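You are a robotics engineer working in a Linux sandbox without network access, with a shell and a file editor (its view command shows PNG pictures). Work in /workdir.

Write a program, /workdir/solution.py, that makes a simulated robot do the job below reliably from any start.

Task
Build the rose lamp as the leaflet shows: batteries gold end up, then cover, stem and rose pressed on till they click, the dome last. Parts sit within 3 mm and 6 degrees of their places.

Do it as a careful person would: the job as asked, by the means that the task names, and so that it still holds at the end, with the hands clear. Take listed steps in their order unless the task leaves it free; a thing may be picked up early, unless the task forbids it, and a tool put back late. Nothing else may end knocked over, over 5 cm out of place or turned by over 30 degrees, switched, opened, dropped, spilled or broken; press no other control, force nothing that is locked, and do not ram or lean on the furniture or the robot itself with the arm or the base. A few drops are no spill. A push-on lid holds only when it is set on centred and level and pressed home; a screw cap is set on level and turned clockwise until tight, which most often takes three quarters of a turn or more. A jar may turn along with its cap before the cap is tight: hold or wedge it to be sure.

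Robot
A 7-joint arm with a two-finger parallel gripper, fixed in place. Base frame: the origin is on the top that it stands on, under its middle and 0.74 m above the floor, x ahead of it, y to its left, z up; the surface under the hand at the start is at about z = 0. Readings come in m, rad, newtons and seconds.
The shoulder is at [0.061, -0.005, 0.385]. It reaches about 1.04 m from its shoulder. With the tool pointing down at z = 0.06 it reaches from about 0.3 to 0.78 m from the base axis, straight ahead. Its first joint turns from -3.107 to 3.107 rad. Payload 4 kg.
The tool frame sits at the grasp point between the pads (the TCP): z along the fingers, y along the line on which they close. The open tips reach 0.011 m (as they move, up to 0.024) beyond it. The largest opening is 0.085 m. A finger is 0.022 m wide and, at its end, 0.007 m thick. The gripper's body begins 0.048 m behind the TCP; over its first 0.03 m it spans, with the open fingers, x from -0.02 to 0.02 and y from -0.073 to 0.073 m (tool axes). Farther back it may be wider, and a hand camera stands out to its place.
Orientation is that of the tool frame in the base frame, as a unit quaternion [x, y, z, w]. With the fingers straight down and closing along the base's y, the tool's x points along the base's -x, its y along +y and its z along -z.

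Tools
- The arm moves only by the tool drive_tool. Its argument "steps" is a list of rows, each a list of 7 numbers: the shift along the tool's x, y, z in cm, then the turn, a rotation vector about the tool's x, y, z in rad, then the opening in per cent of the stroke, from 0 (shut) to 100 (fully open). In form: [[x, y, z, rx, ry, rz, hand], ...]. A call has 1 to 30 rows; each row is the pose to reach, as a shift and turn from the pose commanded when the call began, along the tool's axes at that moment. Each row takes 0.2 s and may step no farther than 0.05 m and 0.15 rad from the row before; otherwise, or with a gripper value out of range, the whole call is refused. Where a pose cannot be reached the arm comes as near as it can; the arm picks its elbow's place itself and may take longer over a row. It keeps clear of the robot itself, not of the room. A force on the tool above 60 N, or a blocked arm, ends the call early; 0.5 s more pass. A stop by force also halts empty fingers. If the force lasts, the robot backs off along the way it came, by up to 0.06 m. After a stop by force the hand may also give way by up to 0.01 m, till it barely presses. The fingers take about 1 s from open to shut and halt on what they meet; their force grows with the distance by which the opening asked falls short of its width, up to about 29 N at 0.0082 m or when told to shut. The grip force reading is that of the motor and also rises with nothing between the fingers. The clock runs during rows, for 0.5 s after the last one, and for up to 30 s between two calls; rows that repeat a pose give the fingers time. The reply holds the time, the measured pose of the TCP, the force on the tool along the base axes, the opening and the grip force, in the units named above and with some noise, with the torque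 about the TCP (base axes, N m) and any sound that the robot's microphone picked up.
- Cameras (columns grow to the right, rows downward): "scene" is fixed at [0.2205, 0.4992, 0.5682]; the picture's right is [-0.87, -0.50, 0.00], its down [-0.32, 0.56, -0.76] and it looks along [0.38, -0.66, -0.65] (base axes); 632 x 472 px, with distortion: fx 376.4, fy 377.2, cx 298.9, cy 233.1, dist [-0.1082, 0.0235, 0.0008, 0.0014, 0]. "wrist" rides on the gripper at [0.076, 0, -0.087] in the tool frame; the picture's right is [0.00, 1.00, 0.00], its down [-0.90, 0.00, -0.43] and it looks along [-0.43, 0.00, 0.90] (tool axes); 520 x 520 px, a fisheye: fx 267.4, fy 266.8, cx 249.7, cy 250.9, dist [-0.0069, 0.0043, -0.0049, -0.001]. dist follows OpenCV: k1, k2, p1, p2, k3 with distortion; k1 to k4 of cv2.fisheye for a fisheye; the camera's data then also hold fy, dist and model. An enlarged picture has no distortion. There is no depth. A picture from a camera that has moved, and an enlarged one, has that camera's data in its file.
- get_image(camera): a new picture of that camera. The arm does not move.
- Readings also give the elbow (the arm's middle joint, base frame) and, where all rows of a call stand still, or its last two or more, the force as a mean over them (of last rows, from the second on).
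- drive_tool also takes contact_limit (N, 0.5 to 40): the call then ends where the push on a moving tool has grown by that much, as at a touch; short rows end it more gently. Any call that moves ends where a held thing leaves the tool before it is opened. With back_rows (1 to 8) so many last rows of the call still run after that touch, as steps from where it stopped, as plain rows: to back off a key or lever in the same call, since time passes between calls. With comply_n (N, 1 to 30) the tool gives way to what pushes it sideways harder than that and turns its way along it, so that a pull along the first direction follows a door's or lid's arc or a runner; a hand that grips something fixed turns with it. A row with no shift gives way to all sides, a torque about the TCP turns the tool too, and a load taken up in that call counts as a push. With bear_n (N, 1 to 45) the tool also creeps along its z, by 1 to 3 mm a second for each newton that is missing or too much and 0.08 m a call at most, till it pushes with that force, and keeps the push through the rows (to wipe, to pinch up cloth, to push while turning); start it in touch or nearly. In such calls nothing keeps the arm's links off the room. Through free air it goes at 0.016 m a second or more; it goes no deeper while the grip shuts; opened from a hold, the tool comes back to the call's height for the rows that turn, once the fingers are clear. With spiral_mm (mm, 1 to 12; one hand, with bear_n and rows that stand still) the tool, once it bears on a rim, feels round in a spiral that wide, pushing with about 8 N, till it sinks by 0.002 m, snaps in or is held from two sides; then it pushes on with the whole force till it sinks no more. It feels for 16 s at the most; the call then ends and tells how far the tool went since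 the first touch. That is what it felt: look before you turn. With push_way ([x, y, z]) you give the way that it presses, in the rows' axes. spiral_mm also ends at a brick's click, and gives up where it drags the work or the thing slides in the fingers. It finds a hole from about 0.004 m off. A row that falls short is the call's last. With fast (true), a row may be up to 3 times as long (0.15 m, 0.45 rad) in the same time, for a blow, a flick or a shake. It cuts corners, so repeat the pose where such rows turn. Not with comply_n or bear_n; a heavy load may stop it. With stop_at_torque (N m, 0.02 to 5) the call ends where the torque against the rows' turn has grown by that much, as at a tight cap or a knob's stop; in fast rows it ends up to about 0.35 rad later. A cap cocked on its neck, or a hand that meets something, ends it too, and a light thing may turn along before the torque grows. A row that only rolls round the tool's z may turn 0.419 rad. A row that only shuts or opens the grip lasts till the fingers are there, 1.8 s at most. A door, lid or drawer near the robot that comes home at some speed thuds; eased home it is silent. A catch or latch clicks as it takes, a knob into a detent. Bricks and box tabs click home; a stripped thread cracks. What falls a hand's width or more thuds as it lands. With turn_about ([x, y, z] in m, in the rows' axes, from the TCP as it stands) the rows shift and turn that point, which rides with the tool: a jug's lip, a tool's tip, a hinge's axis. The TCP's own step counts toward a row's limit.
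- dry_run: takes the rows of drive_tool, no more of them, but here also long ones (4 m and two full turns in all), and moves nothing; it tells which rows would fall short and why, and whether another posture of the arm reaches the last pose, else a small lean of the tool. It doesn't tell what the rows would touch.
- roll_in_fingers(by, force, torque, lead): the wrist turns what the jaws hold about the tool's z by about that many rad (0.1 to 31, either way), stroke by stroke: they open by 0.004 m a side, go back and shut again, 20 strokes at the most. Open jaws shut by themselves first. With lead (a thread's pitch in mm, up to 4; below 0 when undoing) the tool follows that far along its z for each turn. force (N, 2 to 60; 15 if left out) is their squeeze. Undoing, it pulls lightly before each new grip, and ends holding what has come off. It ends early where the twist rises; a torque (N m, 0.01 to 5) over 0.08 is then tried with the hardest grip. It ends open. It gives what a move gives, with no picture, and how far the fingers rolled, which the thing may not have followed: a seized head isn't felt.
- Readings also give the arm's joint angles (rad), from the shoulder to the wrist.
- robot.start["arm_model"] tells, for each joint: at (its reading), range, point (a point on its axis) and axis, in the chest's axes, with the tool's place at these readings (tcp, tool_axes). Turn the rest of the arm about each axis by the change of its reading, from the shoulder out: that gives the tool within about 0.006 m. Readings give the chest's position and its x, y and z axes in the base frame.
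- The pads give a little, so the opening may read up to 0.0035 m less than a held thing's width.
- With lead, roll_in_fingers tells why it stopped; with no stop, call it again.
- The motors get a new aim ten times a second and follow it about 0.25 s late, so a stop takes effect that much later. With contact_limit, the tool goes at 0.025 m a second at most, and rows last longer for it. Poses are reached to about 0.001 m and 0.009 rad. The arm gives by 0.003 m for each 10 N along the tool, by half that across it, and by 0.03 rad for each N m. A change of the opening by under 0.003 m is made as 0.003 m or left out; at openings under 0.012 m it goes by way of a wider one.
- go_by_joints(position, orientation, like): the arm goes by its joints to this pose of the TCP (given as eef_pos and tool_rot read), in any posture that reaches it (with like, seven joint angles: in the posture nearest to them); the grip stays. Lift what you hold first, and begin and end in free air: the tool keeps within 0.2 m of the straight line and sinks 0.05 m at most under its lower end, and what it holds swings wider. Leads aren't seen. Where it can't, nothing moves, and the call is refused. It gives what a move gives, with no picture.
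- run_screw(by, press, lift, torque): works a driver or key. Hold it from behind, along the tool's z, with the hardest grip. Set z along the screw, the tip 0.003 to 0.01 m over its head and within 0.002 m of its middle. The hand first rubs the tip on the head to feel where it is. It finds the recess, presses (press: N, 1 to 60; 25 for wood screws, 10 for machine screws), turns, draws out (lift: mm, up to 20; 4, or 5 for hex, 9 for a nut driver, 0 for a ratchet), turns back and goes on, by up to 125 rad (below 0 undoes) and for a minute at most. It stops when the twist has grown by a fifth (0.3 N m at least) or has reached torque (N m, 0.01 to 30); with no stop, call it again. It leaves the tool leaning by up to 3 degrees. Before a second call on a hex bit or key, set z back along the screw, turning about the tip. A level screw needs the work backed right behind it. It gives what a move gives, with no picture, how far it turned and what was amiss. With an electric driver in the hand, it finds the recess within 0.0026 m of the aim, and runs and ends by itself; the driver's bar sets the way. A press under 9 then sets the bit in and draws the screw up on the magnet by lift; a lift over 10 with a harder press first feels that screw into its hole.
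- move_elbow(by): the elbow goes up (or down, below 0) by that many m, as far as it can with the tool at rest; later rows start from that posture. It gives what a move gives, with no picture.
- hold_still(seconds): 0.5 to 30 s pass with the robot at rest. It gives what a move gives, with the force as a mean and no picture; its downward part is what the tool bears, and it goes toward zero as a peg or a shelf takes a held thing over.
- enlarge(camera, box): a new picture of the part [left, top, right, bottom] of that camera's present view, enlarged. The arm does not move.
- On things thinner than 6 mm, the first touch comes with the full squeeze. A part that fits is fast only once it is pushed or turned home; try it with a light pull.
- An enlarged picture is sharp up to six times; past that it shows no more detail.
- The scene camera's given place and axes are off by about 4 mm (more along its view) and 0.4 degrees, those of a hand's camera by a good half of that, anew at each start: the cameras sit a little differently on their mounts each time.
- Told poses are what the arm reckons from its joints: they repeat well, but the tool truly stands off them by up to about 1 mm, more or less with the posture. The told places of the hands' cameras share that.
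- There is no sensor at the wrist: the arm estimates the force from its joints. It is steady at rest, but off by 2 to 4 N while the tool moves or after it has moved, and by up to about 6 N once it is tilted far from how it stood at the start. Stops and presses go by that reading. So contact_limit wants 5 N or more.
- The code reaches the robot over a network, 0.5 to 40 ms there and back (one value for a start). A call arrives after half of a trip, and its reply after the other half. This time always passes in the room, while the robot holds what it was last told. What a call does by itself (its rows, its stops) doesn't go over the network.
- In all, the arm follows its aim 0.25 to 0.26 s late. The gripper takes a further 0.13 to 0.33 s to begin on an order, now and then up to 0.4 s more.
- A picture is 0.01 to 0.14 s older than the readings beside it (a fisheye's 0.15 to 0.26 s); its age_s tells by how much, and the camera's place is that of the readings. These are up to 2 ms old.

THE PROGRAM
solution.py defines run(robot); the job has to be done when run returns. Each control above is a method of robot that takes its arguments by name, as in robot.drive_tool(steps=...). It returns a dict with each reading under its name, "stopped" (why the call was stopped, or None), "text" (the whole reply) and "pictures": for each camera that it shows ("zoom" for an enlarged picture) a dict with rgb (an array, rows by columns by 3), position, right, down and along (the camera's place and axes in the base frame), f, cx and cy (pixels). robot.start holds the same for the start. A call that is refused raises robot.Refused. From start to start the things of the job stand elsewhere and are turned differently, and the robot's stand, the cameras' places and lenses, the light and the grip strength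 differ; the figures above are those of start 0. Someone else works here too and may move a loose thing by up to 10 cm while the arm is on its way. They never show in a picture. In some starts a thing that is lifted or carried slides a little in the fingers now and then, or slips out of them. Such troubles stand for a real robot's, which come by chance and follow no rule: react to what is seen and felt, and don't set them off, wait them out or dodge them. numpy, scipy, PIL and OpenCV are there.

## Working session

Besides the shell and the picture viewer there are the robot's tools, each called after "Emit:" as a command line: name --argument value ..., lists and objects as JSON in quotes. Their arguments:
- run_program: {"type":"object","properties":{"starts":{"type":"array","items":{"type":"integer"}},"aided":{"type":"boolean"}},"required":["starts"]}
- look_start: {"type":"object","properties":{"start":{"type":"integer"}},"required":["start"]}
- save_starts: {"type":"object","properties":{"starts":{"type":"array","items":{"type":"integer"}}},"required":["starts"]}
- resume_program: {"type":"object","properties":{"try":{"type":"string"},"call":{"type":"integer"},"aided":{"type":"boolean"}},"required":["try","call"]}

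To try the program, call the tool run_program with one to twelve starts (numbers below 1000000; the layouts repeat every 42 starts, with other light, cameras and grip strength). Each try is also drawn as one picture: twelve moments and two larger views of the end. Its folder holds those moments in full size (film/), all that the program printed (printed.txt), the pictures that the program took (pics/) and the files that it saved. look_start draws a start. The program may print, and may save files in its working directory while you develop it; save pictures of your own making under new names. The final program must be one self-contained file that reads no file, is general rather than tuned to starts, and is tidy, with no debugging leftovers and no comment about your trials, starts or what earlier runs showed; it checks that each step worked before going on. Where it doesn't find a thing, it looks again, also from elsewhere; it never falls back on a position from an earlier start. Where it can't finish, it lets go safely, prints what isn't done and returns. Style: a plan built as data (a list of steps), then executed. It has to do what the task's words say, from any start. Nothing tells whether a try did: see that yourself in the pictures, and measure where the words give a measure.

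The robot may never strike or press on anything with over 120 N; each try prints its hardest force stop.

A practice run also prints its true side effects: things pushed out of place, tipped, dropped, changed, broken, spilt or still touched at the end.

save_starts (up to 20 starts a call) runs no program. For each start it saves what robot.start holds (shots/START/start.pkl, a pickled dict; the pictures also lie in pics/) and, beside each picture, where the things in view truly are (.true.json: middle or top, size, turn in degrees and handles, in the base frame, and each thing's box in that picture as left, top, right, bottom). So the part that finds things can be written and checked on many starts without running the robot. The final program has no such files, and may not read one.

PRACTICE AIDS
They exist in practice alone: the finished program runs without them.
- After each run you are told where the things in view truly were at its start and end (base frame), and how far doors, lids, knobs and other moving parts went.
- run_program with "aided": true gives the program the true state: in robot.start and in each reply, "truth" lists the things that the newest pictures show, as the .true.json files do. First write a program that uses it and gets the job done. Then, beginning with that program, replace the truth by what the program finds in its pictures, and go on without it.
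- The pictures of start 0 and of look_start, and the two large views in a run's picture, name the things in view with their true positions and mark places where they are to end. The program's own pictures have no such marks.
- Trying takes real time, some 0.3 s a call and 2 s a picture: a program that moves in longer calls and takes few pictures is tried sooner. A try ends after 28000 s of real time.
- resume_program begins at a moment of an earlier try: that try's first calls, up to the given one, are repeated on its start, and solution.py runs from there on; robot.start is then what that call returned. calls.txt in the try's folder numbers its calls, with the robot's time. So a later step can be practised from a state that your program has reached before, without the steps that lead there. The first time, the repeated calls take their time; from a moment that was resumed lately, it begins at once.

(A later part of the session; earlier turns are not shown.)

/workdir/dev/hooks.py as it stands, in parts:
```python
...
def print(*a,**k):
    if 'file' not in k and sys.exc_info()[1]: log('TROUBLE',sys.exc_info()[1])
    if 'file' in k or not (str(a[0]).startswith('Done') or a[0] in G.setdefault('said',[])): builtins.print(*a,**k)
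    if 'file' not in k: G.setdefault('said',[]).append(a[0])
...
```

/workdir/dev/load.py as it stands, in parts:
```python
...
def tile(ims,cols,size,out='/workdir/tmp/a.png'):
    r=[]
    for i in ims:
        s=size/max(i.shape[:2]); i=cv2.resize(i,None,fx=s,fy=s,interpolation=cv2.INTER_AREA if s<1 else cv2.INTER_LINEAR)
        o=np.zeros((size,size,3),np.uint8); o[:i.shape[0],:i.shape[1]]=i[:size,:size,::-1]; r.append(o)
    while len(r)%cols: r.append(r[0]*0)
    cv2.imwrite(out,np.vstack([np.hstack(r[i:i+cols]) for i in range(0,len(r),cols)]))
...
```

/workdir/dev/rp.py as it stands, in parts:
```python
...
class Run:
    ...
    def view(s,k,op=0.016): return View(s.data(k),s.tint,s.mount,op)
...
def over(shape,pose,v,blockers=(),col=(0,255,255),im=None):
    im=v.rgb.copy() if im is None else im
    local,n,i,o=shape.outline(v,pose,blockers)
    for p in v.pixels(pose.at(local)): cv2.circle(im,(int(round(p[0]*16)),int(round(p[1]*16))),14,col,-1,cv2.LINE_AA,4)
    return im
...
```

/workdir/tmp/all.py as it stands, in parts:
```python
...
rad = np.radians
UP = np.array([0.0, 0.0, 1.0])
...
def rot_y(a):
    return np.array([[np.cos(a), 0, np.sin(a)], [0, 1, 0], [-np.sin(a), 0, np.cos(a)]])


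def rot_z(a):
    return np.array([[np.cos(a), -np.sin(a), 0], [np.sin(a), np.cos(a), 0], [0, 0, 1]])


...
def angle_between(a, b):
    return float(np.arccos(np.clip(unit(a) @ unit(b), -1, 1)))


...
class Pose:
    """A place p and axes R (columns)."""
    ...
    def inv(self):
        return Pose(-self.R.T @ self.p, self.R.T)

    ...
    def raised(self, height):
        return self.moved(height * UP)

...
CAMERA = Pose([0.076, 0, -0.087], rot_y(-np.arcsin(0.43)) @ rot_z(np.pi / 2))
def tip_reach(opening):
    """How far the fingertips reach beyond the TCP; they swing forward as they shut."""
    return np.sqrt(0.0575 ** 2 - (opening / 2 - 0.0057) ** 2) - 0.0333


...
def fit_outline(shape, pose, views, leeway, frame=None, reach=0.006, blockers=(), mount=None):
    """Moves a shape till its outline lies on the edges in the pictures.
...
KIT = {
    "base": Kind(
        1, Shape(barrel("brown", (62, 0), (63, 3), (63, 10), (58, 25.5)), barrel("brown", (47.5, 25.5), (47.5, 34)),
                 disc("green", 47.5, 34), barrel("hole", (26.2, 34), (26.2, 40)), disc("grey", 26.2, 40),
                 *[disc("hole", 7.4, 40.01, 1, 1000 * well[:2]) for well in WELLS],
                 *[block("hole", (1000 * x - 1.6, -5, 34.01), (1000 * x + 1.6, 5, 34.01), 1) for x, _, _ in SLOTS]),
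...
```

```bash
cd /workdir && cp tmp/final_048.py solution.py && cat dev/rp.py && cat src/d_shape.py && cat src/e_kit.py
```

```text
from load import *
import time,re
g=src(); globals().update(g)
NAMES={'base':'lamp base','dome':'lamp dome','cover':'battery cover','rose':'lamp rose','leaf':'leaf pick','battery':'battery','stem':'light stem'}
class Run:
    def __init__(s,name):
        s.d=sorted(glob.glob(f'/workdir/runs/{name}'))[-1]; s.s=int(s.d.split('start')[1])
        s.f=sorted(glob.glob(f'{s.d}/pics/*.png'),key=lambda x:(int(x.split('/')[-1].split('_')[0]),x))[1:]
        s.mount=np.zeros(6); s.tint=None; s.tint=s.view(0).tint
    def data(s,k):
        j=json.load(open(s.f[k][:-4]+'.json')); j['rgb']=cv2.imread(s.f[k])[:,:,::-1].copy(); return j
    def view(s,k,op=0.016): return View(s.data(k),s.tint,s.mount,op)
    def whole(s,a,b): return [s.view(k) for k in range(a,min(b+1,len(s.f))) if 'wrist' in s.f[k]]
    def room(s):
        r=Room(Chain(start(s.s%42 if s.s%42<31 else 0))); vs=s.whole(1,3); r.table=find_table(vs); r.board=find_board(vs)[0]; r.leaflet=find_leaflet(vs,r.table,r.board)[0]; return r
def over(shape,pose,v,blockers=(),col=(0,255,255),im=None):
    im=v.rgb.copy() if im is None else im
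    local,n,i,o=shape.outline(v,pose,blockers)
    for p in v.pixels(pose.at(local)): cv2.circle(im,(int(round(p[0]*16)),int(round(p[1]*16))),14,col,-1,cv2.LINE_AA,4)
    return im
def crop(im,c,h):
    c=np.round(c).astype(int); return cv2.copyMakeBorder(im,h+600,h+600,h+600,h+600,0)[c[1]+600:c[1]+2*h+600,c[0]+600:c[0]+2*h+600]


# ---------------------------------------------------------------- shapes and their outlines

def ring(radius, z, at=(0.0, 0.0)):
    t = np.linspace(0, 2 * np.pi, 48, endpoint=False)
    return np.column_stack([at[0] + radius * np.cos(t), at[1] + radius * np.sin(t), np.full(len(t), z)])


def barrel(colour, *profile):
    """A convex solid of revolution from its (radius, height) corners, in mm."""
    return colour, np.vstack([ring(r, z) for r, z in profile]) / 1000, 0


def disc(colour, radius, z, facing=1, at=(0.0, 0.0)):
    """A round mark that is seen from above (facing 1) or from below (-1), in mm."""
    return colour, ring(radius, z, at) / 1000, facing


def block(colour, low, high, facing=0):
    return colour, np.array(list(product(*zip(low, high)))) / 1000, facing


def sheet(colour, outline):
    """A flat figure in the y-z plane, from one half of its outline, in mm."""
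    yz = np.vstack([outline, np.array(outline)[::-1] * [-1, 1]])
    return colour, np.column_stack([np.zeros(len(yz)), yz]) / 1000, None


class Shape:
    """A thing drawn as coloured patches (colour, points, facing), stacked along its z axis.
    A patch is the hull of its points; one with facing None is a flat polygon. A patch of glass hides
    nothing. Nor does one without a colour, which only leaves open what is seen there."""

    def __init__(self, *patches):
        self.colours = np.array([patch[0] for patch in patches] + [""])
        self.vague = np.array([patch[0] not in (*COLOURS, "glass") for patch in patches] + [False])
        self.facing = [patch[2] for patch in patches]
        self.points = np.vstack([patch[1] for patch in patches])
        self.first = np.cumsum([0] + [len(patch[1]) for patch in patches])
        self.height = np.array([np.inf if patch[0] in ("glass", "") else patch[1][:, 2].mean() for patch in patches])

    def draw(self, pixels, eye_height, size):
        """From its points' pixels: a picture of patch numbers (-1 outside) and each patch's border."""
        pixels = np.clip(pixels, -3000, 3000)
        labels = np.full(size[::-1], -1, np.int16)
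        borders = []
        for k in np.argsort(-np.abs(self.height - eye_height), kind="stable"):
            if self.facing[k] and self.facing[k] * (eye_height - self.height[k]) <= 0:
                continue
            index = np.arange(self.first[k], self.first[k + 1])
            if self.facing[k] is not None:
                index = index[cv2.convexHull(pixels[index].astype(np.float32), returnPoints=False)[:, 0]]
            cv2.fillPoly(labels, [np.round(pixels[index] * 16).astype(np.int32)], int(k), shift=4)
            borders.append((k, index))
        return labels, borders

    def stamp(self, view, pose, floor=0.0):
        """The part of a picture round the thing, as slices, and the patch numbers there."""
        points = pose.at(self.points)
        points[:, 2] = np.maximum(points[:, 2], floor)
        pixels, eye = view.pixels(points), view.pose.p
        margin = 2 + 0.005 * view.f[0] / np.linalg.norm(pose.p - eye)
        low = np.clip(pixels.min(axis=0) - margin, 0, view.size - 1).astype(int)
        high = np.clip(pixels.max(axis=0) + margin + 1, low + 1, view.size).astype(int)
        labels, _ = self.draw(pixels - low, (eye - pose.p) @ pose.axis, tuple(high - low))
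        return (slice(low[1], high[1]), slice(low[0], high[0])), labels

    def outline(self, view, pose, blockers=(), spacing=5.0):
        """Points on the visible borders between colours: their places on the thing, their outward
        normals in the picture and the colours inside and outside."""
        pixels, eye = np.clip(view.pixels(pose.at(self.points)), -3000, 3000), view.pose.p
        labels, borders = self.draw(pixels, (eye - pose.p) @ pose.axis, tuple(view.size))
        rank = np.full(len(self.colours), -1)
        rank[[k for k, _ in borders]] = np.arange(len(borders))
        rows = []
        for k, i in borders:
            j = np.roll(i, -1)
            edge = pixels[j] - pixels[i]
            length = np.linalg.norm(edge, axis=1)
            ends = np.cumsum(length)
            marks = np.arange(spacing / 2, ends[-1], spacing)
            side = np.searchsorted(ends, marks)
            rest = ((ends[side] - marks) / length[side])[:, None]
            sense = np.sign(np.sum(pixels[i, 0] * pixels[j, 1] - pixels[j, 0] * pixels[i, 1]))
            rows.append(np.column_stack([self.points[i[side]] * rest + self.points[j[side]] * (1 - rest),
                                         sense * unit(edge[side][:, ::-1] * [1, -1]), np.full(len(side), k)]))
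        rows = np.vstack(rows)
        at = view.pixels(pose.at(rows[:, :3]))
        keep = view.shows(at, 6)
        if view.hand or blockers:
            keep &= ~Solids([*view.hand, *blockers]).hide(eye, pose.at(rows[:, :3]))
        local, normal, patch, at = rows[keep, :3], rows[keep, 3:5], rows[keep, 5].astype(int), at[keep]
        inner, outer = (labels[tuple(np.round(at + s * normal).astype(int).T[::-1])] for s in (-2, 2))
        keep = (inner == patch) & (self.colours[outer] != self.colours[patch]) & (rank[outer] < rank[patch])
        return local[keep], normal[keep], self.colours[patch[keep]], self.colours[outer[keep]]


def find_edges(view, at, normal, inside, outside, reach):
    """Searches along each normal for the border. Gives its offset in pixels and its strength."""
    width = 2 if reach <= 4 else 4
    steps = np.arange(-reach - width - 1, reach + width + 2, dtype=np.float32)
    tangent = normal[:, ::-1] * [1, -1]
    lines = at[:, None] + steps[None, :, None] * normal[:, None]

    def jump(profile):
        total = np.cumsum(profile, axis=1)
        n = len(steps) - 2 * width
        before = total[:, width - 1:width - 1 + n] - total[:, :n] + profile[:, :n]
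        return (total[:, 2 * width:] - total[:, width:width + n] - before) / width

    rgb = sum(sample(view.rgb, lines + s * tangent[:, None]).astype(np.float32) for s in (-1.5, 0, 1.5)) / 3
    contrast = np.linalg.norm(jump(rgb), axis=2)
    fits = np.zeros(lines.shape[:2], np.float32)
    for names, sign in ((inside, -1), (outside, 1)):
        for name in set(names) & set(COLOURS):
            fits[names == name] += sign * sample(view.colour(name), lines[names == name])
    offsets = steps[width:-width]
    score = (np.clip(jump(fits), -0.1, 1) + 0.15) * np.sqrt(contrast) * np.exp(-0.4 * (offsets / (reach + 1)) ** 2)
    rows = np.arange(len(at))
    best = 1 + np.argmax(score[:, 1:-1], axis=1)
    for _ in range(2):
        near = np.clip(best[:, None] + [-1, 0, 1], 1, len(offsets) - 2)
        best = near[rows, np.argmax(contrast[rows[:, None], near], axis=1)]
    left, peak, right = (contrast[rows, best + s] for s in (-1, 0, 1))
    shift = np.clip(0.5 * (left - right) / np.minimum(left - 2 * peak + right, -1e-3), -1, 1)
    strength = soft(peak - 14, 8) * (peak >= np.maximum(left, right)) * soft(score[rows, best] - 1.2, 1.0)
    return offsets[best] + shift, strength


def fit_outline(shape, pose, views, leeway, frame=None, reach=0.006, blockers=(), mount=None):
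    """Moves a shape till its outline lies on the edges in the pictures.

    leeway tells how far the given pose may be off: shifts along and turns about the axes of the
    frame. With mount, the wrist camera's correction is fitted too, in place.
    Gives the pose and the share of the outline that lies on an edge."""
    frame = frame or Pose(pose.p)
    scale = np.array([*leeway, *([0.003] * 3 + [0.005] * 3 if mount is not None else [])], float)
    x = np.zeros(len(scale))
    if mount is not None:
        x[6:] = mount / scale[6:]

    def place(x):
        step = x * scale
        if mount is not None:
            mount[:] = step[6:]
        return frame @ Pose(step[:3], spin(step[3:6])) @ frame.inv() @ pose

    def misses(x):
        now = place(x)
        return np.concatenate([np.sum((view.pixels(now.at(local)) - goal) * normal, axis=1)
                               for view, local, normal, goal in edges])

    for span in [reach / 2 ** k for k in range(6) if reach / 2 ** k > 0.0006] + [0.0005]:
        now, edges, strength, scatter = place(x), [], [], []
        for view in views:
            local, normal, inside, outside = shape.outline(view, now, blockers)
            if len(local):
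                per_metre = view.f[0] / np.linalg.norm(now.at(local.mean(axis=0)) - view.pose.p)
                pixels = int(np.clip(round(span * per_metre), 3, 60))
                at = view.pixels(now.at(local))
                offset, found = find_edges(view, at, normal, inside, outside, pixels)
                edges.append((view, local, normal, at + normal * offset[:, None]))
                strength += list(found)
                scatter += [max(0.7, pixels / 5)] * len(found)
        if len(strength) < 12:
            return now, 0.0
        strength, scatter = np.array(strength), np.array(scatter)
        for widen in (3.0, 1.5, 1.0, 1.0):
            miss = misses(x) / scatter
            slope = np.column_stack([(misses(x + 1e-3 * e) / scatter - miss) / 1e-3 for e in np.eye(len(x))])
            weight = 0.25 * strength / (1 + (miss / widen) ** 2) ** 1.5
            x = x - np.linalg.solve(slope.T @ (slope * weight[:, None]) + np.eye(len(x)), slope.T @ (weight * miss) + x)
    return place(x), float(np.mean((strength > 0.3) & (np.abs(misses(x)) < 1.5)))


# ---------------------------------------------------------------- the kit (shapes in mm, from each part's foot)

FELT, DECK, BOARD_TOP = 0.034, 0.040, 0.018
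BOARD = np.array([0.1, 0.145, 0.0])  # half its size
BOARD_SHAPE = Shape(*[(colour, skin((-0.1, 0.1, -0.145, 0.145, z), (-0.1, 0.1, -0.145, 0.145, BOARD_TOP), 0.025), 0)
                      for colour, z in (("plywood", 0.0), ("board", BOARD_TOP))])
WELLS = [0.0175 * level(rad(t)) for t in (90, 210, 330)]
SLOTS = [np.array([x, 0.0, 0.0]) for x in (-0.038, 0.038)]

# colours: those that it is found by; the first of them lies round the height `middle`
# bulk:    blocks (half x, half y, from z, to z) and cylinders (radius, from z, to z) that enclose it
# rests:   each way that it can rest: the tilt, the height of its foot, the turn about its own axis
#          and whether it is steady enough to be put down so
# sockets: the depth of the holes that take it, by the height of their rims
Kind = namedtuple("Kind", "count shape colours middle bulk rests sockets grips")
Rest = namedtuple("Rest", "tilt foot turn steady", defaults=[0, True])

# The pads close on a `width` and should touch between the heights `span`. Their tips stay within the
# heights `window` and, coming from the side, pass the axis by `depth` at most. `turn` (degrees about
# the axis) is the closing line's; None closes on the two ends. The fingers' angle to the axis lies in `pitches`.
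Grip = namedtuple("Grip", "width span window depth turn pitches", defaults=[0, (0, 180)])

KIT = {
    "base": Kind(
        1, Shape(barrel("brown", (62, 0), (63, 3), (63, 10), (58, 25.5)), barrel("brown", (47.5, 25.5), (47.5, 34)),
                 disc("green", 47.5, 34), barrel("hole", (26.2, 34), (26.2, 40)), disc("grey", 26.2, 40),
                 *[disc("hole", 7.4, 40.01, 1, 1000 * well[:2]) for well in WELLS],
                 *[block("hole", (1000 * x - 1.6, -5, 34.01), (1000 * x + 1.6, 5, 34.01), 1) for x, _, _ in SLOTS]),
        ("green", "brown"), 34, [(63, 0, 27), (47.5, 27, 34), (26.2, 34, 40)], [Rest(0, 0)], {}, []),
    "dome": Kind(
        1, Shape(barrel("glass", (51.2, 6), (51.2, 85), (50.3, 92.9), (47.6, 99.9), (43.1, 106), (37.1, 111.3),
                        (29.6, 115.6), (21, 118.7), (11.2, 120.7)), barrel("", (55, -3), (55, 7)),
                 barrel("brass", (52, 0), (52, 4)), disc("mouth", 49.5, 4), disc("mouth", 49.5, -0.01, -1),
                 barrel("gold", (5.9, 121), (4.5, 130)), barrel("gold", (8, 130), (10, 132), (10, 141), (8, 143))),
        ("gold",), 134, [(52, 0, 100), (42, 100, 115), (25, 115, 121), (10, 121, 143)],
        [Rest(0, 0), Rest(90, 52, steady=False), Rest(121, 90, steady=False)], {},
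        [Grip(20, (131, 142), (125, 200), 20, 0, (0, 90))]),
    "cover": Kind(
        1, Shape(barrel("green", (29.3, 0), (29.3, 26.8), (27.7, 30.6), (24.8, 34), (14, 36.3)),
                 disc("gold", 5.4, 36.4), disc("dark", 26.8, -0.01, -1)),
        ("green", "gold", "dark"), 18, [(30, 0, 37)], [Rest(0, 0), Rest(90, 30), Rest(180, 37)], {},
        [Grip(60, (8, 28), (10, 30), 20)]),
    "rose": Kind(
        1, Shape(barrel("green", (9, 0), (9, 11)), disc("hole", 2.7, -0.01, -1),
                 barrel("red", (9, 11), (14.5, 13.5), (19.5, 19.5), (21.8, 30), (11, 37), (3, 38))),
        ("red", "green"), 26, [(9, 0, 11), (21.5, 11, 40)],
        [Rest(0, 0), Rest(59, 7.7), Rest(83, 17.5), Rest(128, 35), Rest(180, 40)], {},
        [Grip(43, (22, 34), (17, 38), 18)]),
    "leaf": Kind(
        2, Shape(sheet("green", [(7.2, 22.8), (10.3, 26.6), (14.2, 31.8), (17.3, 37.8), (19.4, 44.3), (20.1, 50.8),
                                 (19.5, 57.8), (17.7, 64.6), (13.6, 72), (6.8, 67.1), (2.4, 61.3), (0, 57.1)]),
                 block("green", (-2, -7, 12), (2, 7, 26)), block("green", (-1.3, -4.6, 0), (1.3, 4.6, 12))),
        ("green",), 43, [(2, 7, 0, 26), (3, 20, 26, 62), (3, 17, 62, 72)],
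        [Rest(90, 2), Rest(72, 4.6, 90), Rest(0, 0, steady=False)], {BOARD_TOP: 12, FELT: 12},
        [Grip(2, (52, 62), (52, 200), 20, 90), Grip(40, (44, 56), (25, 200), 1.7, 0, (0, 60)),
         Grip(14, (13, 22), (-9, 22), 1.7, 0, (70, 180))]),
    "battery": Kind(
        3, Shape(barrel("navy", (6.5, 0), (7, 0.6), (7, 33)), barrel("gold", (7, 33), (7, 48.6)),
                 disc("shine", 6.95, 48.6), barrel("steel", (2.6, 49), (2.6, 50.4))),
        ("gold", "navy"), 41, [(7, 0, 50.5)], [Rest(0, 0), Rest(90, 7), Rest(180, 50.5)], {BOARD_TOP: 14, DECK: 34},
        [Grip(14, (37, 49), (37, 200), 5.5), Grip(14, (12, 44), (12, 48), 5.5), Grip(50.5, None, None, 5.5, None)]),
    "stem": Kind(
        1, Shape(barrel("steel", (2.3, 0), (2.9, 0.8), (2.9, 11)), barrel("green", (6, 11), (6, 31), (5.5, 33)),
                 barrel("white", (2.5, 33), (2.5, 42.6), (1.5, 43.8))),
        ("green",), 22, [(3, 0, 11), (6, 11, 33), (2.5, 33, 44)],
        [Rest(90, 6), Rest(0, 0, steady=False), Rest(180, 44, steady=False)], {BOARD_TOP: 11},
        [Grip(12, (16, 32), (17, 200), 4.5), Grip(12, (14, 32), (13.5, 200), 4.5), Grip(12, (14, 32), (13.5, 200), 2.5),
         Grip(44, None, None, 4.5, None)]),
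}


class Thing:
    """A part of the kit, its pose and the height of what it rests on."""

    def __init__(self, name, pose, floor=0.0):
        self.name, self.kind, self.pose, self.floor = name, KIT[name], pose, floor
        self.seat = None  # its pose on the base, once it is fitted
        self.views = []  # the close pictures that its pose was measured in
        self.misses = 0  # how often it was reached for in vain

    @property
    def middle(self):
        return self.pose.at([0, 0, self.kind.middle / 1000])

    @property
    def length(self):
        return self.kind.bulk[-1][-1] / 1000

    @property
    def centre(self):
        return self.pose.at([0, 0, self.length / 2])

    @property
    def lies(self):
        return abs(self.pose.axis[2]) < 0.7

    @property
    def toppled(self):
        return self.name == "dome" and self.lies

    @property
    def radius(self):
        """That of a ball round its centre that holds it."""
        return np.hypot(self.length / 2, max(max(piece[:-2]) for piece in self.kind.bulk) / 1000)

    def blocks(self):
        for *half, low, high in self.kind.bulk:
            yield (np.array([-half[0], -half[-1], low]) / 1000, np.array([half[0], half[-1], high]) / 1000,
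                   len(half) == 1)

    def solids(self):
        return [solid(self.pose, *piece) for piece in self.blocks()]

    def points(self):
        """Points on its bulk, in its own axes."""
        return np.vstack([skin((-x, x, -y, y, low[2]), (-x, x, -y, y, z), 0.012, rounded)
                          for low, (x, y, z), rounded in self.blocks()])
```

```bash
cd /workdir && cat src/c_cam.py && cat src/i_scout.py
```

```text
# ---------------------------------------------------------------- pictures

WOOD = (0.12, -0.25)  # the table's hues
BURNT = 250  # a pixel this bright has lost some of its colour


def soft(x, width):
    return np.clip(0.5 + x / (2 * width), 0, 1)


def sample(image, pixels):
    pixels = pixels.astype(np.float32)
    return cv2.remap(image, pixels[..., 0], pixels[..., 1], cv2.INTER_LINEAR, borderMode=cv2.BORDER_REPLICATE)


def hues(rgb):
    """For each pixel: log(red / green), log(blue / green) and the brightness, 1 for the lit table."""
    rgb = cv2.GaussianBlur(np.asarray(rgb, np.float32), (0, 0), 0.8) + 4
    light = rgb.max(axis=2) / max(np.percentile(rgb[::4, ::4, 0], 90), 130)
    return np.log(rgb[..., 0] / rgb[..., 1]), np.log(rgb[..., 2] / rgb[..., 1]), light


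def tint_of(rgb):
    """A camera's colour cast, judged by the wooden table where that is well lit but not burnt out."""
    a, b, light = hues(rgb)
    lit = (light > 0.65) & (cv2.dilate(rgb.max(axis=2), np.ones((3, 3))) < BURNT)
    tint = (0.0, 0.0)
    for _ in range(5):
        red, blue = a - WOOD[0] - tint[0], b - WOOD[1] - tint[1]
        wood = (np.abs(red) < 0.14) & (np.abs(red - blue) < 0.15) & lit
        if wood.sum() > 200:
            tint = (np.median(a[wood]) - WOOD[0], np.median(b[wood]) - WOOD[1])
    return tint


# How much a pixel looks like a colour, from its hues.
COLOURS = {
    "green": lambda a, b, v: soft(np.minimum(-a, 0.02 - b) - 0.07, 0.05) * soft(-a - b - 0.14, 0.06),
    "red": lambda a, b, v: soft(a - 0.75, 0.15) * soft(a - b - 0.6, 0.15) * soft(b + 0.45, 0.15),
    "gold": lambda a, b, v: (soft(-b - 0.5 * a - 0.36, 0.07) * soft(a + 0.03, 0.05) * soft(-b - 1.6 * a, 0.1)
                             * soft(v - 0.3, 0.1)),
    "navy": lambda a, b, v: (soft(0.43 + 1.2 * np.maximum(b - 0.03, 0) - v, 0.07) * soft(b + 0.16, 0.06)
                             * soft(0.2 - a, 0.05) * soft(a + 1.5 * b + 0.15, 0.1)),
    "brown": lambda a, b, v: soft(a - 0.24, 0.06) * soft(0.75 - a, 0.1) * soft(b + 0.55, 0.1) * soft(0.85 - v, 0.1),
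    "grey": lambda a, b, v: soft(0.13 - np.abs(a), 0.05) * soft(0.17 - np.abs(b), 0.05) * soft(0.7 - v, 0.1),
    "hole": lambda a, b, v: soft(0.24 - v, 0.08),
    "dark": lambda a, b, v: soft(0.4 - v, 0.1) * soft(0.17 - np.abs(a), 0.06),
    "board": lambda a, b, v: soft(b - a - 0.01, 0.025) * soft(0.1 - np.abs(b), 0.03) * soft(v - 0.35, 0.08),
    "paper": lambda a, b, v: soft(b + 0.16, 0.04) * soft(a - b - 0.02, 0.03) * soft(v - 0.55, 0.1),
    "table": lambda a, b, v: (soft(a - b - 0.26, 0.04) * soft(b + 0.42, 0.05) * soft(0.24 - a, 0.04)
                              * soft(v - 0.35, 0.1)),
}


class View:
    """One picture with its camera. For the wrist camera, mount holds the correction of its told place
    (first three numbers) and axes (last three), and opening tells where the fingers hide things."""

    def __init__(self, data, tint=None, mount=None, opening=None):
        self.rgb = np.asarray(data["rgb"])
        self.tint = tint or tint_of(self.rgb)
        u, _, v = np.linalg.svd(np.column_stack([data["right"], data["down"], data["along"]]))
        self.told = Pose(data["position"], u @ v)
        self.mount = mount
        tool = self.told @ CAMERA.inv()
        self.hand = [] if opening is None else [solid(tool, *corners) for corners in hand_blocks(opening)]
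        self.f = np.array([data["f"], data.get("fy", data["f"])])
        self.centre = np.array([data["cx"], data["cy"]])
        self.model = data.get("model")
        self.dist = np.array(data["dist"], float) if self.model else None
        self.size = np.array(self.rgb.shape[1::-1])
        self.maps = {}

    @property
    def pose(self):
        return self.told if self.mount is None else self.told @ Pose(self.mount[:3], spin(self.mount[3:]))

    def pixels(self, points, pose=None):
        """Where points lie in the picture."""
        pose = pose or self.pose
        v = (np.asarray(points, float) - pose.p) @ pose.R
        if self.model == "fisheye":
            r = np.maximum(np.linalg.norm(v[..., :2], axis=-1, keepdims=True), 1e-12)
            t = np.minimum(np.arctan2(r, v[..., 2:]), 1.45)
            xy = v[..., :2] / r * t * (1 + sum(k * t ** (2 * i + 2) for i, k in enumerate(self.dist)))
        else:
            xy = v[..., :2] / np.maximum(v[..., 2:], 1e-4)
            if self.model:
                square = np.minimum(np.sum(xy ** 2, axis=-1, keepdims=True), 3.0)
                xy = xy * (1 + self.dist[0] * square + self.dist[1] * square ** 2)
        return xy * self.f + self.centre

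    def rays(self, pixels):
        """The directions, in the base frame, in which pixels look."""
        xy = (np.asarray(pixels, float) - self.centre) / self.f
        if self.model == "fisheye":
            r = t = np.maximum(np.linalg.norm(xy, axis=-1, keepdims=True), 1e-12)
            for _ in range(5):
                t = r / (1 + sum(k * t ** (2 * i + 2) for i, k in enumerate(self.dist)))
            v = np.concatenate([xy / r * np.sin(t), np.cos(t)], -1)
        else:
            v = unit(np.concatenate([xy, np.ones_like(xy[..., :1])], -1))
        return v @ self.pose.R.T

    def ground(self, pixels, height):
        """Where the rays through these pixels meet a level plane."""
        rays, eye = self.rays(pixels), self.pose.p
        return eye + rays * (height - eye[2]) / np.minimum(rays[..., 2:], -1e-3)

    def shows(self, pixels, margin=0):
        return np.all((pixels >= margin) & (pixels <= self.size - 1 - margin), axis=-1)

    def colour(self, name):
        """How much each pixel looks like a colour, from 0 to 1."""
        if name not in self.maps:
            a, b, light = hues(self.rgb)
            a, b = a - self.tint[0], b - self.tint[1]
            burnt = self.rgb[..., 0] >= BURNT
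            warmth = np.where(a - b > 0.14, 1.0, 0.25)[burnt]  # at least the table's, or that of white paper
            a[burnt], b[burnt] = np.maximum(a[burnt], warmth * WOOD[0]), np.minimum(b[burnt], warmth * WOOD[1])
            self.maps[name] = COLOURS[name](a, b, light).astype(np.float32)
        return self.maps[name]

    def clear(self):
        """The pixels that show the room, not the hand or the rim of the lens."""
        if "clear" not in self.maps:
            grid = np.stack(np.meshgrid(*[np.arange(1.5, n, 4) for n in self.size]), -1)
            rays, eye = self.rays(grid).reshape(-1, 3), self.told.p
            clear = rays @ self.told.axis > np.cos(rad(61))
            if self.hand:
                clear &= ~Solids(self.hand).hide(eye, eye + rays, 0.002)
            self.maps["clear"] = cv2.resize(clear.reshape(grid.shape[:2]).astype(np.uint8), self.rgb.shape[1::-1]) > 0
        return self.maps["clear"]


class Eye:
    """The wrist camera. Its pictures lag, so the arm rests a moment before each."""

    def __init__(self, arm):
        self.arm = arm
        self.mount = np.zeros(6)
        self.lens = View(arm.robot.start["pictures"]["wrist"])

    def view(self, data):
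        return View(data, self.lens.tint, self.mount, self.arm.opening)

    def whole(self):
        self.arm.follow([self.arm.pose])
        return self.view(self.arm.robot.get_image(camera="wrist")["pictures"]["wrist"])

    def scene(self):
        return View(self.arm.robot.get_image(camera="scene")["pictures"]["scene"])

    def zoom(self, point, radius):
        """An enlarged picture of the ball of this radius round a point."""
        self.arm.follow([self.arm.pose])
        camera = self.arm.pose @ CAMERA
        half = np.clip(self.lens.f[0] * radius / np.linalg.norm(point - camera.p), 40, 170)
        middle = np.clip(self.lens.pixels(point, camera), half, self.lens.size - 1 - half)
        box = [int(round(x)) for x in (*(middle - half), *(middle + half))]
        return self.view(self.arm.robot.enlarge(camera="wrist", box=box)["pictures"]["zoom"])


# ---------------------------------------------------------------- looking round

HIGH = 0.19  # at this height the empty hand passes over every part, wherever that stands
NARROW = 0.016  # fingers that are open this far hide little
Fit = namedtuple("Fit", "score likeness pose floor")


class Scout:
    """Takes the hand through the room and keeps what is known of the room true."""

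    def __init__(self, robot):
        self.arm = Arm(robot)
        self.eye = Eye(self.arm)
        self.room = Room(self.arm.chain)
        self.calibrated = False
        self.searches = 0  # how often the whole table was searched in vain

    def travel(self, goal, path=None):
        """Takes the tool to a pose by a clear way, and checks that it got there."""
        arm, room = self.arm, self.room
        path = path or room.route(arm.pose, goal, arm.opening)
        try:
            if path is None:
                raise Blocked("no clear way leads there")
            arm.sweep(path, room.leeway(path))
            if np.linalg.norm(arm.pose.p - goal.p) > 0.002:
                arm.go(goal)
            if np.linalg.norm(arm.pose.p - goal.p) > 0.005 or angle_between(arm.pose.R[0], goal.R[0]) > 0.05:
                raise Blocked("the arm did not get there")
        except Blocked:
            room.dead_ends.append(goal.at([0, 0, -arm.chain.hand]))
            raise

    def rise(self, height):
        """Goes straight up by this much, as far as the forearm has room."""
        arm, room = self.arm, self.room
        obstacles = Solids(room.fixtures())
        least = min(0, room.arm_room(obstacles, arm.pose))
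        path = room.ascent(arm.pose, arm.pose.p[2] + height, 0.01)[1:]
        arm.follow(list(takewhile(lambda pose: room.arm_room(obstacles, pose) >= least, path)))

    def visit(self, point, distances, sights=(), thing=None, lowest=0.0):
        """Goes to where the camera sees a point. Gives the line of sight, or None where there is no such place."""
        arm = self.arm
        for tool, _ in zip(self.room.viewpoints(point, distances, arm.pose, arm.opening, sights, thing), range(8)):
            path = self.room.route(arm.pose, tool, arm.opening, lowest)
            if path:
                self.travel(tool, path)
                return unit(point - tool.at(CAMERA.p))
        return None

    def masked(self, view):
        """A picture in which what is held counts as part of the hand, unless it is of glass."""
        room = self.room
        if room.held and room.held.name != "dome":
            room.held.pose = self.arm.pose @ room.grasp.tool.inv()
            view.hand += room.held.solids()
        return view

    def overviews(self, spots):
        """Whole pictures from high over some spots."""
        views = []
        for spot in spots:
            if self.visit(spot * [1, 1, 0], (0.22, 0.27, 0.32), lowest=HIGH) is not None:
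                views.append(self.masked(self.eye.whole()))
        return views

    def close_views(self, thing, point, radius, count=2):
        """Enlarged pictures of the place round a point, from different sides."""
        views, sights = [], []
        for k in range(count):
            distances = (0.19, 0.24) if k == 2 else (0.075, 0.1, 0.13, 0.17, 0.22, 0.3)
            far = np.linalg.norm((self.arm.pose.p - point)[:2]) > 0.15
            sight = self.visit(thing.middle if thing.toppled else point, distances, sights, thing, HIGH * far)
            if sight is not None:
                sights.append(sight)
                views.append(self.masked(self.eye.zoom(point, radius)))
        return views

    def find_fixtures(self):
        """Finds the table, the board and the leaflet, keeping above the leaflet and below the shelf."""
        arm, room, chain = self.arm, self.room, self.arm.chain
        pictures = arm.robot.start["pictures"]
        room.board, score = find_board([View(pictures["scene"]), self.eye.view(pictures["wrist"])])
        bearing = chain.inward(room.board.p if score > 0.5 else arm.pose.p) + np.pi
        arm.asked = NARROW
        views = []
        for reach, turns in ((0.5, (-0.25, 0.0, 0.25)), (0.38, (0.8, 0.4, -0.4, -0.8))):
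            for turn in turns:
                spot = chain.shoulder * [1, 1, 0] + reach * level(bearing + turn) + 0.29 * UP
                station = Pose(spot, aim(chain.inward(spot) - 1.2 * np.sign(turn)))
                arm.sweep(chain.arc(arm.pose, station, arm.q) + [station], 0.04)
                views.append(self.eye.whole())
            room.table = find_table(views)
            room.board, score = find_board(views)
            leaflet, other = find_leaflet(views, room.table, room.board)
            if min(score, other) > 0.55:
                room.leaflet = leaflet
                self.place_board(views)
                return views
        self.searches += 1
        raise Trouble("the parts board and the leaflet are not to be seen")

    def place_board(self, views):
        """Corrects the board's pose by its outline, and looks for it anew where that doesn't fit."""
        room, leeway = self.room, [0.005, 0.005, 1e-5, 1e-5, 1e-5, 0.03]
        blockers = [s for thing in room.things if thing is not room.held for s in thing.solids()]
        for again in (False, True):
            pose, score = find_board(views) if again else (room.board, 1.0)
            pose, share = fit_outline(BOARD_SHAPE, pose, views, leeway, blockers=blockers)
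            if score > 0.55 and share > 0.4:
                room.board = pose if pose.R[0] @ room.board.R[0] > 0 else pose.turned(np.pi)
                return

    def search(self, views, thing=None):
        return Search(self.room, views, [other for other in self.room.things if other not in (thing, self.room.held)])

    def refit(self, thing, views, reach=0.005, mount=None, propped=False):
        """Corrects the pose of a resting thing by its outline. Gives the share of the outline that is seen.
        Its height and its tilt stay as they are, unless it may be propped on something."""
        turns = thing.name in ("base", "leaf") or abs(thing.pose.axis[2]) < 0.95
        yaw = (0.03 if thing.name == "base" else 0.15) if turns else 1e-4
        leeway = [0.004, 0.004, 0.004, 0.15, 0.15, yaw] if propped else [0.004, 0.004, 1e-5, 1e-4, 1e-4, yaw]
        pose, share = fit_outline(thing.kind.shape, thing.pose, views, leeway, Pose(thing.centre), reach,
                                  self.room.screens(thing), mount)
        if thing.name == "base":
            self.room.set_base(pose)
        thing.pose = pose
        return share

    def locate(self, thing, views):
        """Gives a thing the pose, of those near its own, that suits the pictures best in colours and outline.
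        Tells how well the colours agree."""
        search = self.search(views, thing)
        options = [search.polish(thing)] + search.candidates(thing.name, thing.middle, thing.radius + 0.03)
        options.sort(key=lambda pair: -pair[0])

        def try_out(pose, floor, propped=False):
            thing.pose, thing.floor = pose, floor
            share = self.refit(thing, views, 0.008 if thing.name == "base" else 0.005, propped=propped)
            likeness = search.likeness(thing)
            return Fit(likeness + share, likeness, thing.pose, floor)

        starts = [(other.pose, other.floor) for score, other in options[:5] if score >= 0.6 * options[0][0]]
        best = max((try_out(*start) for start in starts), key=lambda fit: fit.score)
        if thing.name != "base":
            rolls = (0.0, 0.5, -0.5) if thing.name == "leaf" and best.likeness < 0.85 else (0.0,)
            _, lifted = max((search.polish(Thing(thing.name, pose.turned(roll), floor), True)
                             for (pose, floor), roll in product(starts[:len(rolls)], rolls)), key=lambda pair: pair[0])
            if thing.name == "dome":  # the knob tells nothing of its tilt
                R = search.dome_axes(lifted.middle, range(0, 130, 2))
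                lifted.pose = Pose(lifted.middle - R[:, 2] * thing.kind.middle / 1000, R)
            free = max(try_out(best.pose, best.floor, True), try_out(lifted.pose, lifted.floor, True),
                       key=lambda fit: fit.score)
            ups = [fit.pose.R[2] if thing.name == "leaf" else fit.pose.axis for fit in (free, best)]
            least = 0.25 if thing.name == "rose" else 0.12  # uneven petals look like a slight tilt
            differs = angle_between(*ups) > least or abs((free.pose.p - best.pose.p)[2]) > 0.003
            if differs and free.score > best.score + 0.1:
                best = free
        thing.pose, thing.floor = best.pose, best.floor
        return best.likeness

    def turn_base(self, views):
        """Finds how the base is turned: by its empty wells and slots, which are darker than what lies
        beside them, and by what stands in the others."""
        room, search = self.room, Search(self.room, views, [])
        fitted = room.fitted()
        shown = [thing for thing in fitted if thing.name == "leaf" or (thing.name == "battery" and not room.covered)]
        holes = [np.outer([1, 0.96, 1.04, 0.87, 1.13], slot) + FELT * UP for slot in SLOTS]
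        if not room.covered:
            holes += [np.array([rot_z(rad(turn)) @ well for turn in (0, -8, 8, -60, 60)]) + DECK * UP for well in WELLS]
        holes = [hole for hole in holes
                 if all(np.linalg.norm((hole[0] - thing.seat.p)[:2]) > 0.005 for thing in fitted)]
        poses = [Pose(room.base.pose.p, rot_z(yaw)) for yaw in rad(np.arange(0, 360, 2))]
        scores = np.array([sum(search.likeness(Thing(thing.name, pose @ thing.seat)) for thing in shown)
                           for pose in poses])
        for view, hole in product(views, holes):
            points = np.array([pose.at(hole) for pose in poses])
            hidden = Solids(view.hand + room.screens(room.base)).hide(view.pose.p, points.reshape(-1, 3))
            light = np.log(sample(hues(view.rgb)[2], view.pixels(points)))
            darker = np.clip(light[:, 3:].min(axis=1) - light[:, :3].min(axis=1), 0, 0.7)
            scores = scores + darker * ~hidden.reshape(len(poses), -1).any(axis=1) / len(views)
        room.set_base(poses[np.argmax(sum(np.roll(scores, k) for k in (-2, -1, 0, 1, 2)))])

    def turn_stem(self, stem, views):
        """Puts a lying stem the right way round: its light is paler and warmer in colour than its steel plug."""
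        def ivory(view, end):
            steps = np.linspace(-1, 1, 9)[:, None]
            across = unit(np.cross(stem.pose.axis, end - view.pose.p))
            pixels = view.pixels((end + 0.003 * steps * stem.pose.axis)[:, None] + 0.002 * steps * across)
            red, blue, light = (sample(image, pixels) for image in hues(view.rgb))
            return np.median(np.log(light)) + 3 * np.median(red - blue)

        ends, screens = stem.pose.at([0.005 * UP, 0.039 * UP]), self.room.screens(stem)
        views = [view for view in views if not Solids(view.hand + screens).hide(view.pose.p, ends).any()] or views
        if sum(ivory(view, ends[0]) - ivory(view, ends[1]) for view in views) > 0:
            stem.pose = stem.pose @ Pose(stem.length * UP, rot_y(np.pi))

    def dome_poses(self, dome, views):
        """How a dome over its seat may stand, by where its knob is seen. Off centre, it rides up and leans outward."""
        search = Search(self.room, views, [])
        guesses = [dome] + [other for _, other in search.candidates("dome", dome.middle, 0.05)]
        likeness, found = max((search.polish(guess, True) for guess in guesses), key=lambda pair: pair[0])
        foot = dome.pose.p + (found.middle - dome.middle) * [0.3, 0.3, 1]
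        return [Pose(foot, swing(UP, unit(found.middle - foot)))] if likeness > 0.35 else []

    def measure(self, thing):
        """Looks closely at a thing and corrects its pose. One that isn't there is forgotten.
        The first pictures of the base, from all sides, also show how the camera sits on its mount."""
        mount = self.eye.mount if thing.name == "base" and not self.calibrated else None
        before, fresh = thing.pose, not thing.views
        count = 4 if thing.name == "base" else 2 + min(thing.misses, 2)
        for tries_left in (2, 1, 0):
            aimed = thing.centre
            thing.views = views = self.close_views(thing, aimed, thing.radius + 0.015, count)
            likeness = self.locate(thing, views) if views else 0.0
            if likeness < 0.25:
                break
            if np.linalg.norm(thing.centre - aimed) > 0.012:
                continue
            if mount is not None:
                mount[:] = 0
                self.calibrated = self.refit(thing, views, 0.016, mount) > 0.5
                if tries_left and not self.calibrated:
                    continue
            if thing.name == "base":
                self.room.set_base(Pose(thing.pose.p, before.R))
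                if fresh or mount is not None or np.linalg.norm(thing.pose.p - before.p) > 0.003:
                    self.turn_base(views)
            if self.refit(thing, views, mount=mount) < 0.12 or likeness < 0.35:
                break
            if thing.name == "stem" and thing.lies:
                self.turn_stem(thing, views)
            return True
        self.room.things.remove(thing)
        return False

    def is_there(self, thing, view):
        """Whether a close picture shows a thing where it is thought to be, as far as it can tell."""
        search = self.search([view], thing)
        score, found = search.polish(thing)
        near = np.linalg.norm(found.middle - thing.middle) < 0.005
        return search.agreement(thing, view) is None or (score > 0.25 and near)

    def find_missing(self, views):
        """Adds the parts that the pictures show and the room lacks, and looks closely at the doubtful ones."""
        room, search, doubtful = self.room, self.search(views), []
        for name in KIT:
            for score, thing in search.candidates(name) if room.missing(name) else []:
                apart = all(Solids(other.solids()).gap(thing.middle[None])[0] > 0.004
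                            for other in room.things if other.seat is None and other is not room.held)
                if score > 0.28 and apart and room.missing(name):
                    room.things.append(thing)
                    search.accept(thing)
                    if score < 0.45 or name == "base" or thing.toppled or len(views) == 1:
                        doubtful.append(thing)
        for thing in doubtful:
            self.measure(thing)

    def take_stock(self):
        """Checks that the board and every part are where they were, and looks for whatever isn't."""
        room = self.room
        views = [] if room.leaflet else self.find_fixtures()
        resting = [thing for thing in room.things if thing.seat is None and thing is not room.held]
        if resting:
            views = self.overviews(spread([room.board.p] + [thing.centre for thing in resting], 0.2))
            self.place_board(views)
        for thing in resting:
            search = self.search(views, thing)
            if max((search.agreement(thing, view) or 0 for view in views), default=0) < 0.3:
                self.measure(thing)
        corners = room.board.at([[x * BOARD[0], y * BOARD[1], 0] for x, y in ((1, 1), (1, -1), (-1, -1), (-1, 1))])
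        for spots in (corners, None, room.table_spots(0.25), None, room.table_spots(0.15)):
            if not any(map(room.missing, KIT)):
                break
            views = [*views, *self.overviews([] if spots is None else spots)][-16:]
            self.find_missing([self.eye.scene()] if spots is None else views)
        self.searches += any(map(room.missing, KIT))
```

```bash
cd /workdir/dev && cat load.py | head -30; cat > t337.py <<'E'
from rp import *
np.set_printoptions(precision=1,suppress=True,linewidth=170)
r=Run('049_start337')
sh=KIT['rose'].shape
tool_of=lambda v: v.told@CAMERA.inv()
vs=[r.view(121),r.view(122),r.view(123,0.059)]
P=Pose([0.679,0.352,0.0])
for lee in ([0.004,0.004,1e-5,1e-4,1e-4,1e-4],[0.004,0.004,0.004,.15,.15,1e-4]):
    p,s=fit_outline(sh,P,vs,lee,Pose(P.p+0.02*UP),0.005)
    print('rest',1000*p.p,np.degrees(angle_between(p.axis,UP)),s)
T=tool_of(vs[2]); print('tool over',1000*T.p,T.axis)
Tg=T.raised(-0.04); hold=Tg.inv()@P
print('hold',1000*hold.p,hold.axis)
ims=[over(sh,P,v) for v in vs]
for k in (124,126):
    v=r.view(k,0.0415); tool=tool_of(v); print(k,'tool',1000*tool.p,tool.axis)
    held=tool@hold; pads=tool@Pose([0,0,tip_reach(0.043)-0.008])
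    starts=[pads@Pose([0,0,0],rot_y(turn))@pads.inv()@held.raised(-slide) for slide,turn in product((0,.006,.012),(0,.2,-.2,.45,-.45))]
    lee=[0.001,0.0003,0.001,0.005,0.02,0.005]
    fits=[fit_outline(sh,s,[v],lee,pads,0.004) for s in starts]
    for (sl,tu),(p,s) in zip(product((0,6,12),(0,.2,-.2,.45,-.45)),fits):
        print('   ',sl,tu,'%.2f'%s,1000*((tool.inv()@p).p-hold.p),'tilt %.1f'%np.degrees(angle_between(p.axis,UP)),1000*p.p)
    ims+= [over(sh,held,v),over(sh,fits[0][0],v),over(sh,max(fits,key=lambda f:f[1])[0],v)]
for k in (125,127):
    v=r.view(k,0.0415); print(k,1000*tool_of(v).p); ims.append(over(KIT['base'].shape,Pose([.342,.184,0],rot_z(rad(-21))),v))
tile(ims,4,400)
E
python3 t337.py
```

```text
import json,glob,cv2,numpy as np,pickle,sys,os
def src(*names):
    g={}
    code=''.join(open(f).read() for f in sorted(glob.glob('/workdir/src/*.py')) if not names or os.path.basename(f)[0] in names)
    open('/workdir/tmp/all.py','w').write(code)
    exec(compile(code,'/workdir/tmp/all.py','exec'),g); return g
def data(run,name):
    d=sorted(glob.glob(f'/workdir/runs/{run}*'))[-1]
    f=glob.glob(f'{d}/pics/{name}*.png')[0]
    j=json.load(open(f[:-4]+'.json')); j['rgb']=cv2.imread(f)[:,:,::-1].copy(); return j
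def tile(ims,cols,size,out='/workdir/tmp/a.png'):
    r=[]
    for i in ims:
        s=size/max(i.shape[:2]); i=cv2.resize(i,None,fx=s,fy=s,interpolation=cv2.INTER_AREA if s<1 else cv2.INTER_LINEAR)
        o=np.zeros((size,size,3),np.uint8); o[:i.shape[0],:i.shape[1]]=i[:size,:size,::-1]; r.append(o)
    while len(r)%cols: r.append(r[0]*0)
    cv2.imwrite(out,np.vstack([np.hstack(r[i:i+cols]) for i in range(0,len(r),cols)]))
np.set_printoptions(precision=4,suppress=True,linewidth=170)
def overlay(shape,pose,v,blockers=(),col=(0,255,255),im=None):
    im=v.rgb.copy() if im is None else im
    local,n,i,o=shape.outline(v,pose,[*blockers,*v.blockers])
    for p in v.pixels(pose.at(local)): cv2.circle(im,(int(round(p[0]*16)),int(round(p[1]*16))),14,col,-1,cv2.LINE_AA,4)
    return im
def truth(s):
    out={}
    for f in sorted(glob.glob(f'/workdir/shots/{s}/pics/*.true.json')):
        for t in json.load(open(f))['things']:
            if not any(np.allclose(t['centre'],u['centre']) for u in out.get(t['name'],[])): out.setdefault(t['name'],[]).append(t)
    return out
def start(s): return pickle.load(open(f'/workdir/shots/{s}/start.pkl','rb'))
rest [679.4 352.1   0. ] 4.517745487845102e-06 0.2176039119804401
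rest [678.9 350.8   2.9] 3.5869256423649176 0.37623762376237624
tool over [677.7 351.9  80.2] [ 0.2 -0.  -1. ]
hold [ 5.7  0.3 39.8] [-0.2 -0.  -1. ]
124 tool [345.1 184.9 165. ] [-0.1 -0.1 -1. ]
    0 0 0.33 [-0.6 -0.3  0.1] tilt 0.3 [343.6 183.9 124.8]
    0 0.2 0.13 [ 4.   0.1 -2.8] tilt 10.8 [347.9 186.6 127. ]
    0 -0.2 0.31 [-5.2  0.2  1. ] tilt 10.8 [340.2 180.7 124.8]
    0 0.45 0.18 [11.2 -0.2 -4.7] tilt 25.9 [353.6 191.5 127.6]
    0 -0.45 0.20 [-12.1  -0.3   0.8] tilt 25.1 [334.5 177.  126.1]
    6 0 0.25 [-2.8 -0.3  4.4] tilt 1.5 [341.3 182.2 121. ]
    6 0.2 0.15 [4.7 0.2 3.3] tilt 11.1 [347.6 186.5 120.8]
    6 -0.2 0.25 [-8.1 -0.2  4.7] tilt 12.1 [337.2 178.9 121.6]
    6 0.45 0.11 [12.5  0.1 -1.2] tilt 26.1 [354.2 191.6 123.9]
    6 -0.45 0.20 [-14.4   0.4   6. ] tilt 25.2 [332.4 174.6 121.4]
    12 0 0.04 [ 0.7  0.1 11.3] tilt 0.1 [343.3 183.2 113.6]
    12 0.2 0.05 [8.3 0.1 9.2] tilt 11.4 [349.6 188.1 114.3]
    12 -0.2 0.12 [-7.3 -0.1 12. ] tilt 11.6 [336.8 178.6 114.3]
    12 0.45 0.03 [17.3  0.1  4.6] tilt 25.9 [357.2 193.9 117.4]
    12 -0.45 0.22 [-17.9  -0.1   9.7] tilt 26.2 [328.9 172.5 118.3]
126 tool [343.7 185.5 149.4] [-0.1 -0.1 -1. ]
    0 0 0.09 [-2.4  0.2 -1.4] tilt 0.6 [341.3 182.8 111.1]
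    0 0.2 0.11 [ 3.3  0.  -2.3] tilt 11.3 [345.8 186.4 110.9]
    0 -0.2 0.22 [-8.   0.1 -1.3] tilt 12.0 [336.8 179.5 111.9]
    0 0.45 0.09 [ 9.8  0.1 -5.5] tilt 25.6 [351.3 190.6 112.9]
    0 -0.45 0.17 [-14.  -0.  -1.] tilt 25.6 [332.1 176.  112.7]
    6 0 0.03 [ 0.8 -0.1  5.8] tilt 0.6 [342.6 184.1 103.4]
    6 0.2 0.01 [ 7.3 -0.1  3.9] tilt 11.2 [347.9 188.1 104.1]
    6 -0.2 0.03 [-5.8 -0.   6.4] tilt 11.8 [337.4 180.  104. ]
    6 0.45 0.04 [14.1 -0.1 -0. ] tilt 25.7 [353.8 192.6 106.8]
    6 -0.45 0.05 [-14.1  -0.1   5.4] tilt 26.1 [331.  175.2 106.5]
    12 0 0.02 [ 1.9 -0.1 11.7] tilt 0.6 [342.7 184.   97.4]
    12 0.2 0.01 [ 9.  -0.1  9.4] tilt 11.2 [348.5 188.5  98.5]
    12 -0.2 0.04 [-6.  -0.1 12.4] tilt 11.9 [336.4 179.3  98.1]
    12 0.45 0.01 [17.7 -0.1  4.7] tilt 25.4 [356.  194.3 101.5]
    12 -0.45 0.03 [-15.3  -0.   11.3] tilt 26.1 [329.3 173.8 100.8]
125 [345.2 184.9 165. ]
127 [343.7 185.5 149.4]
```

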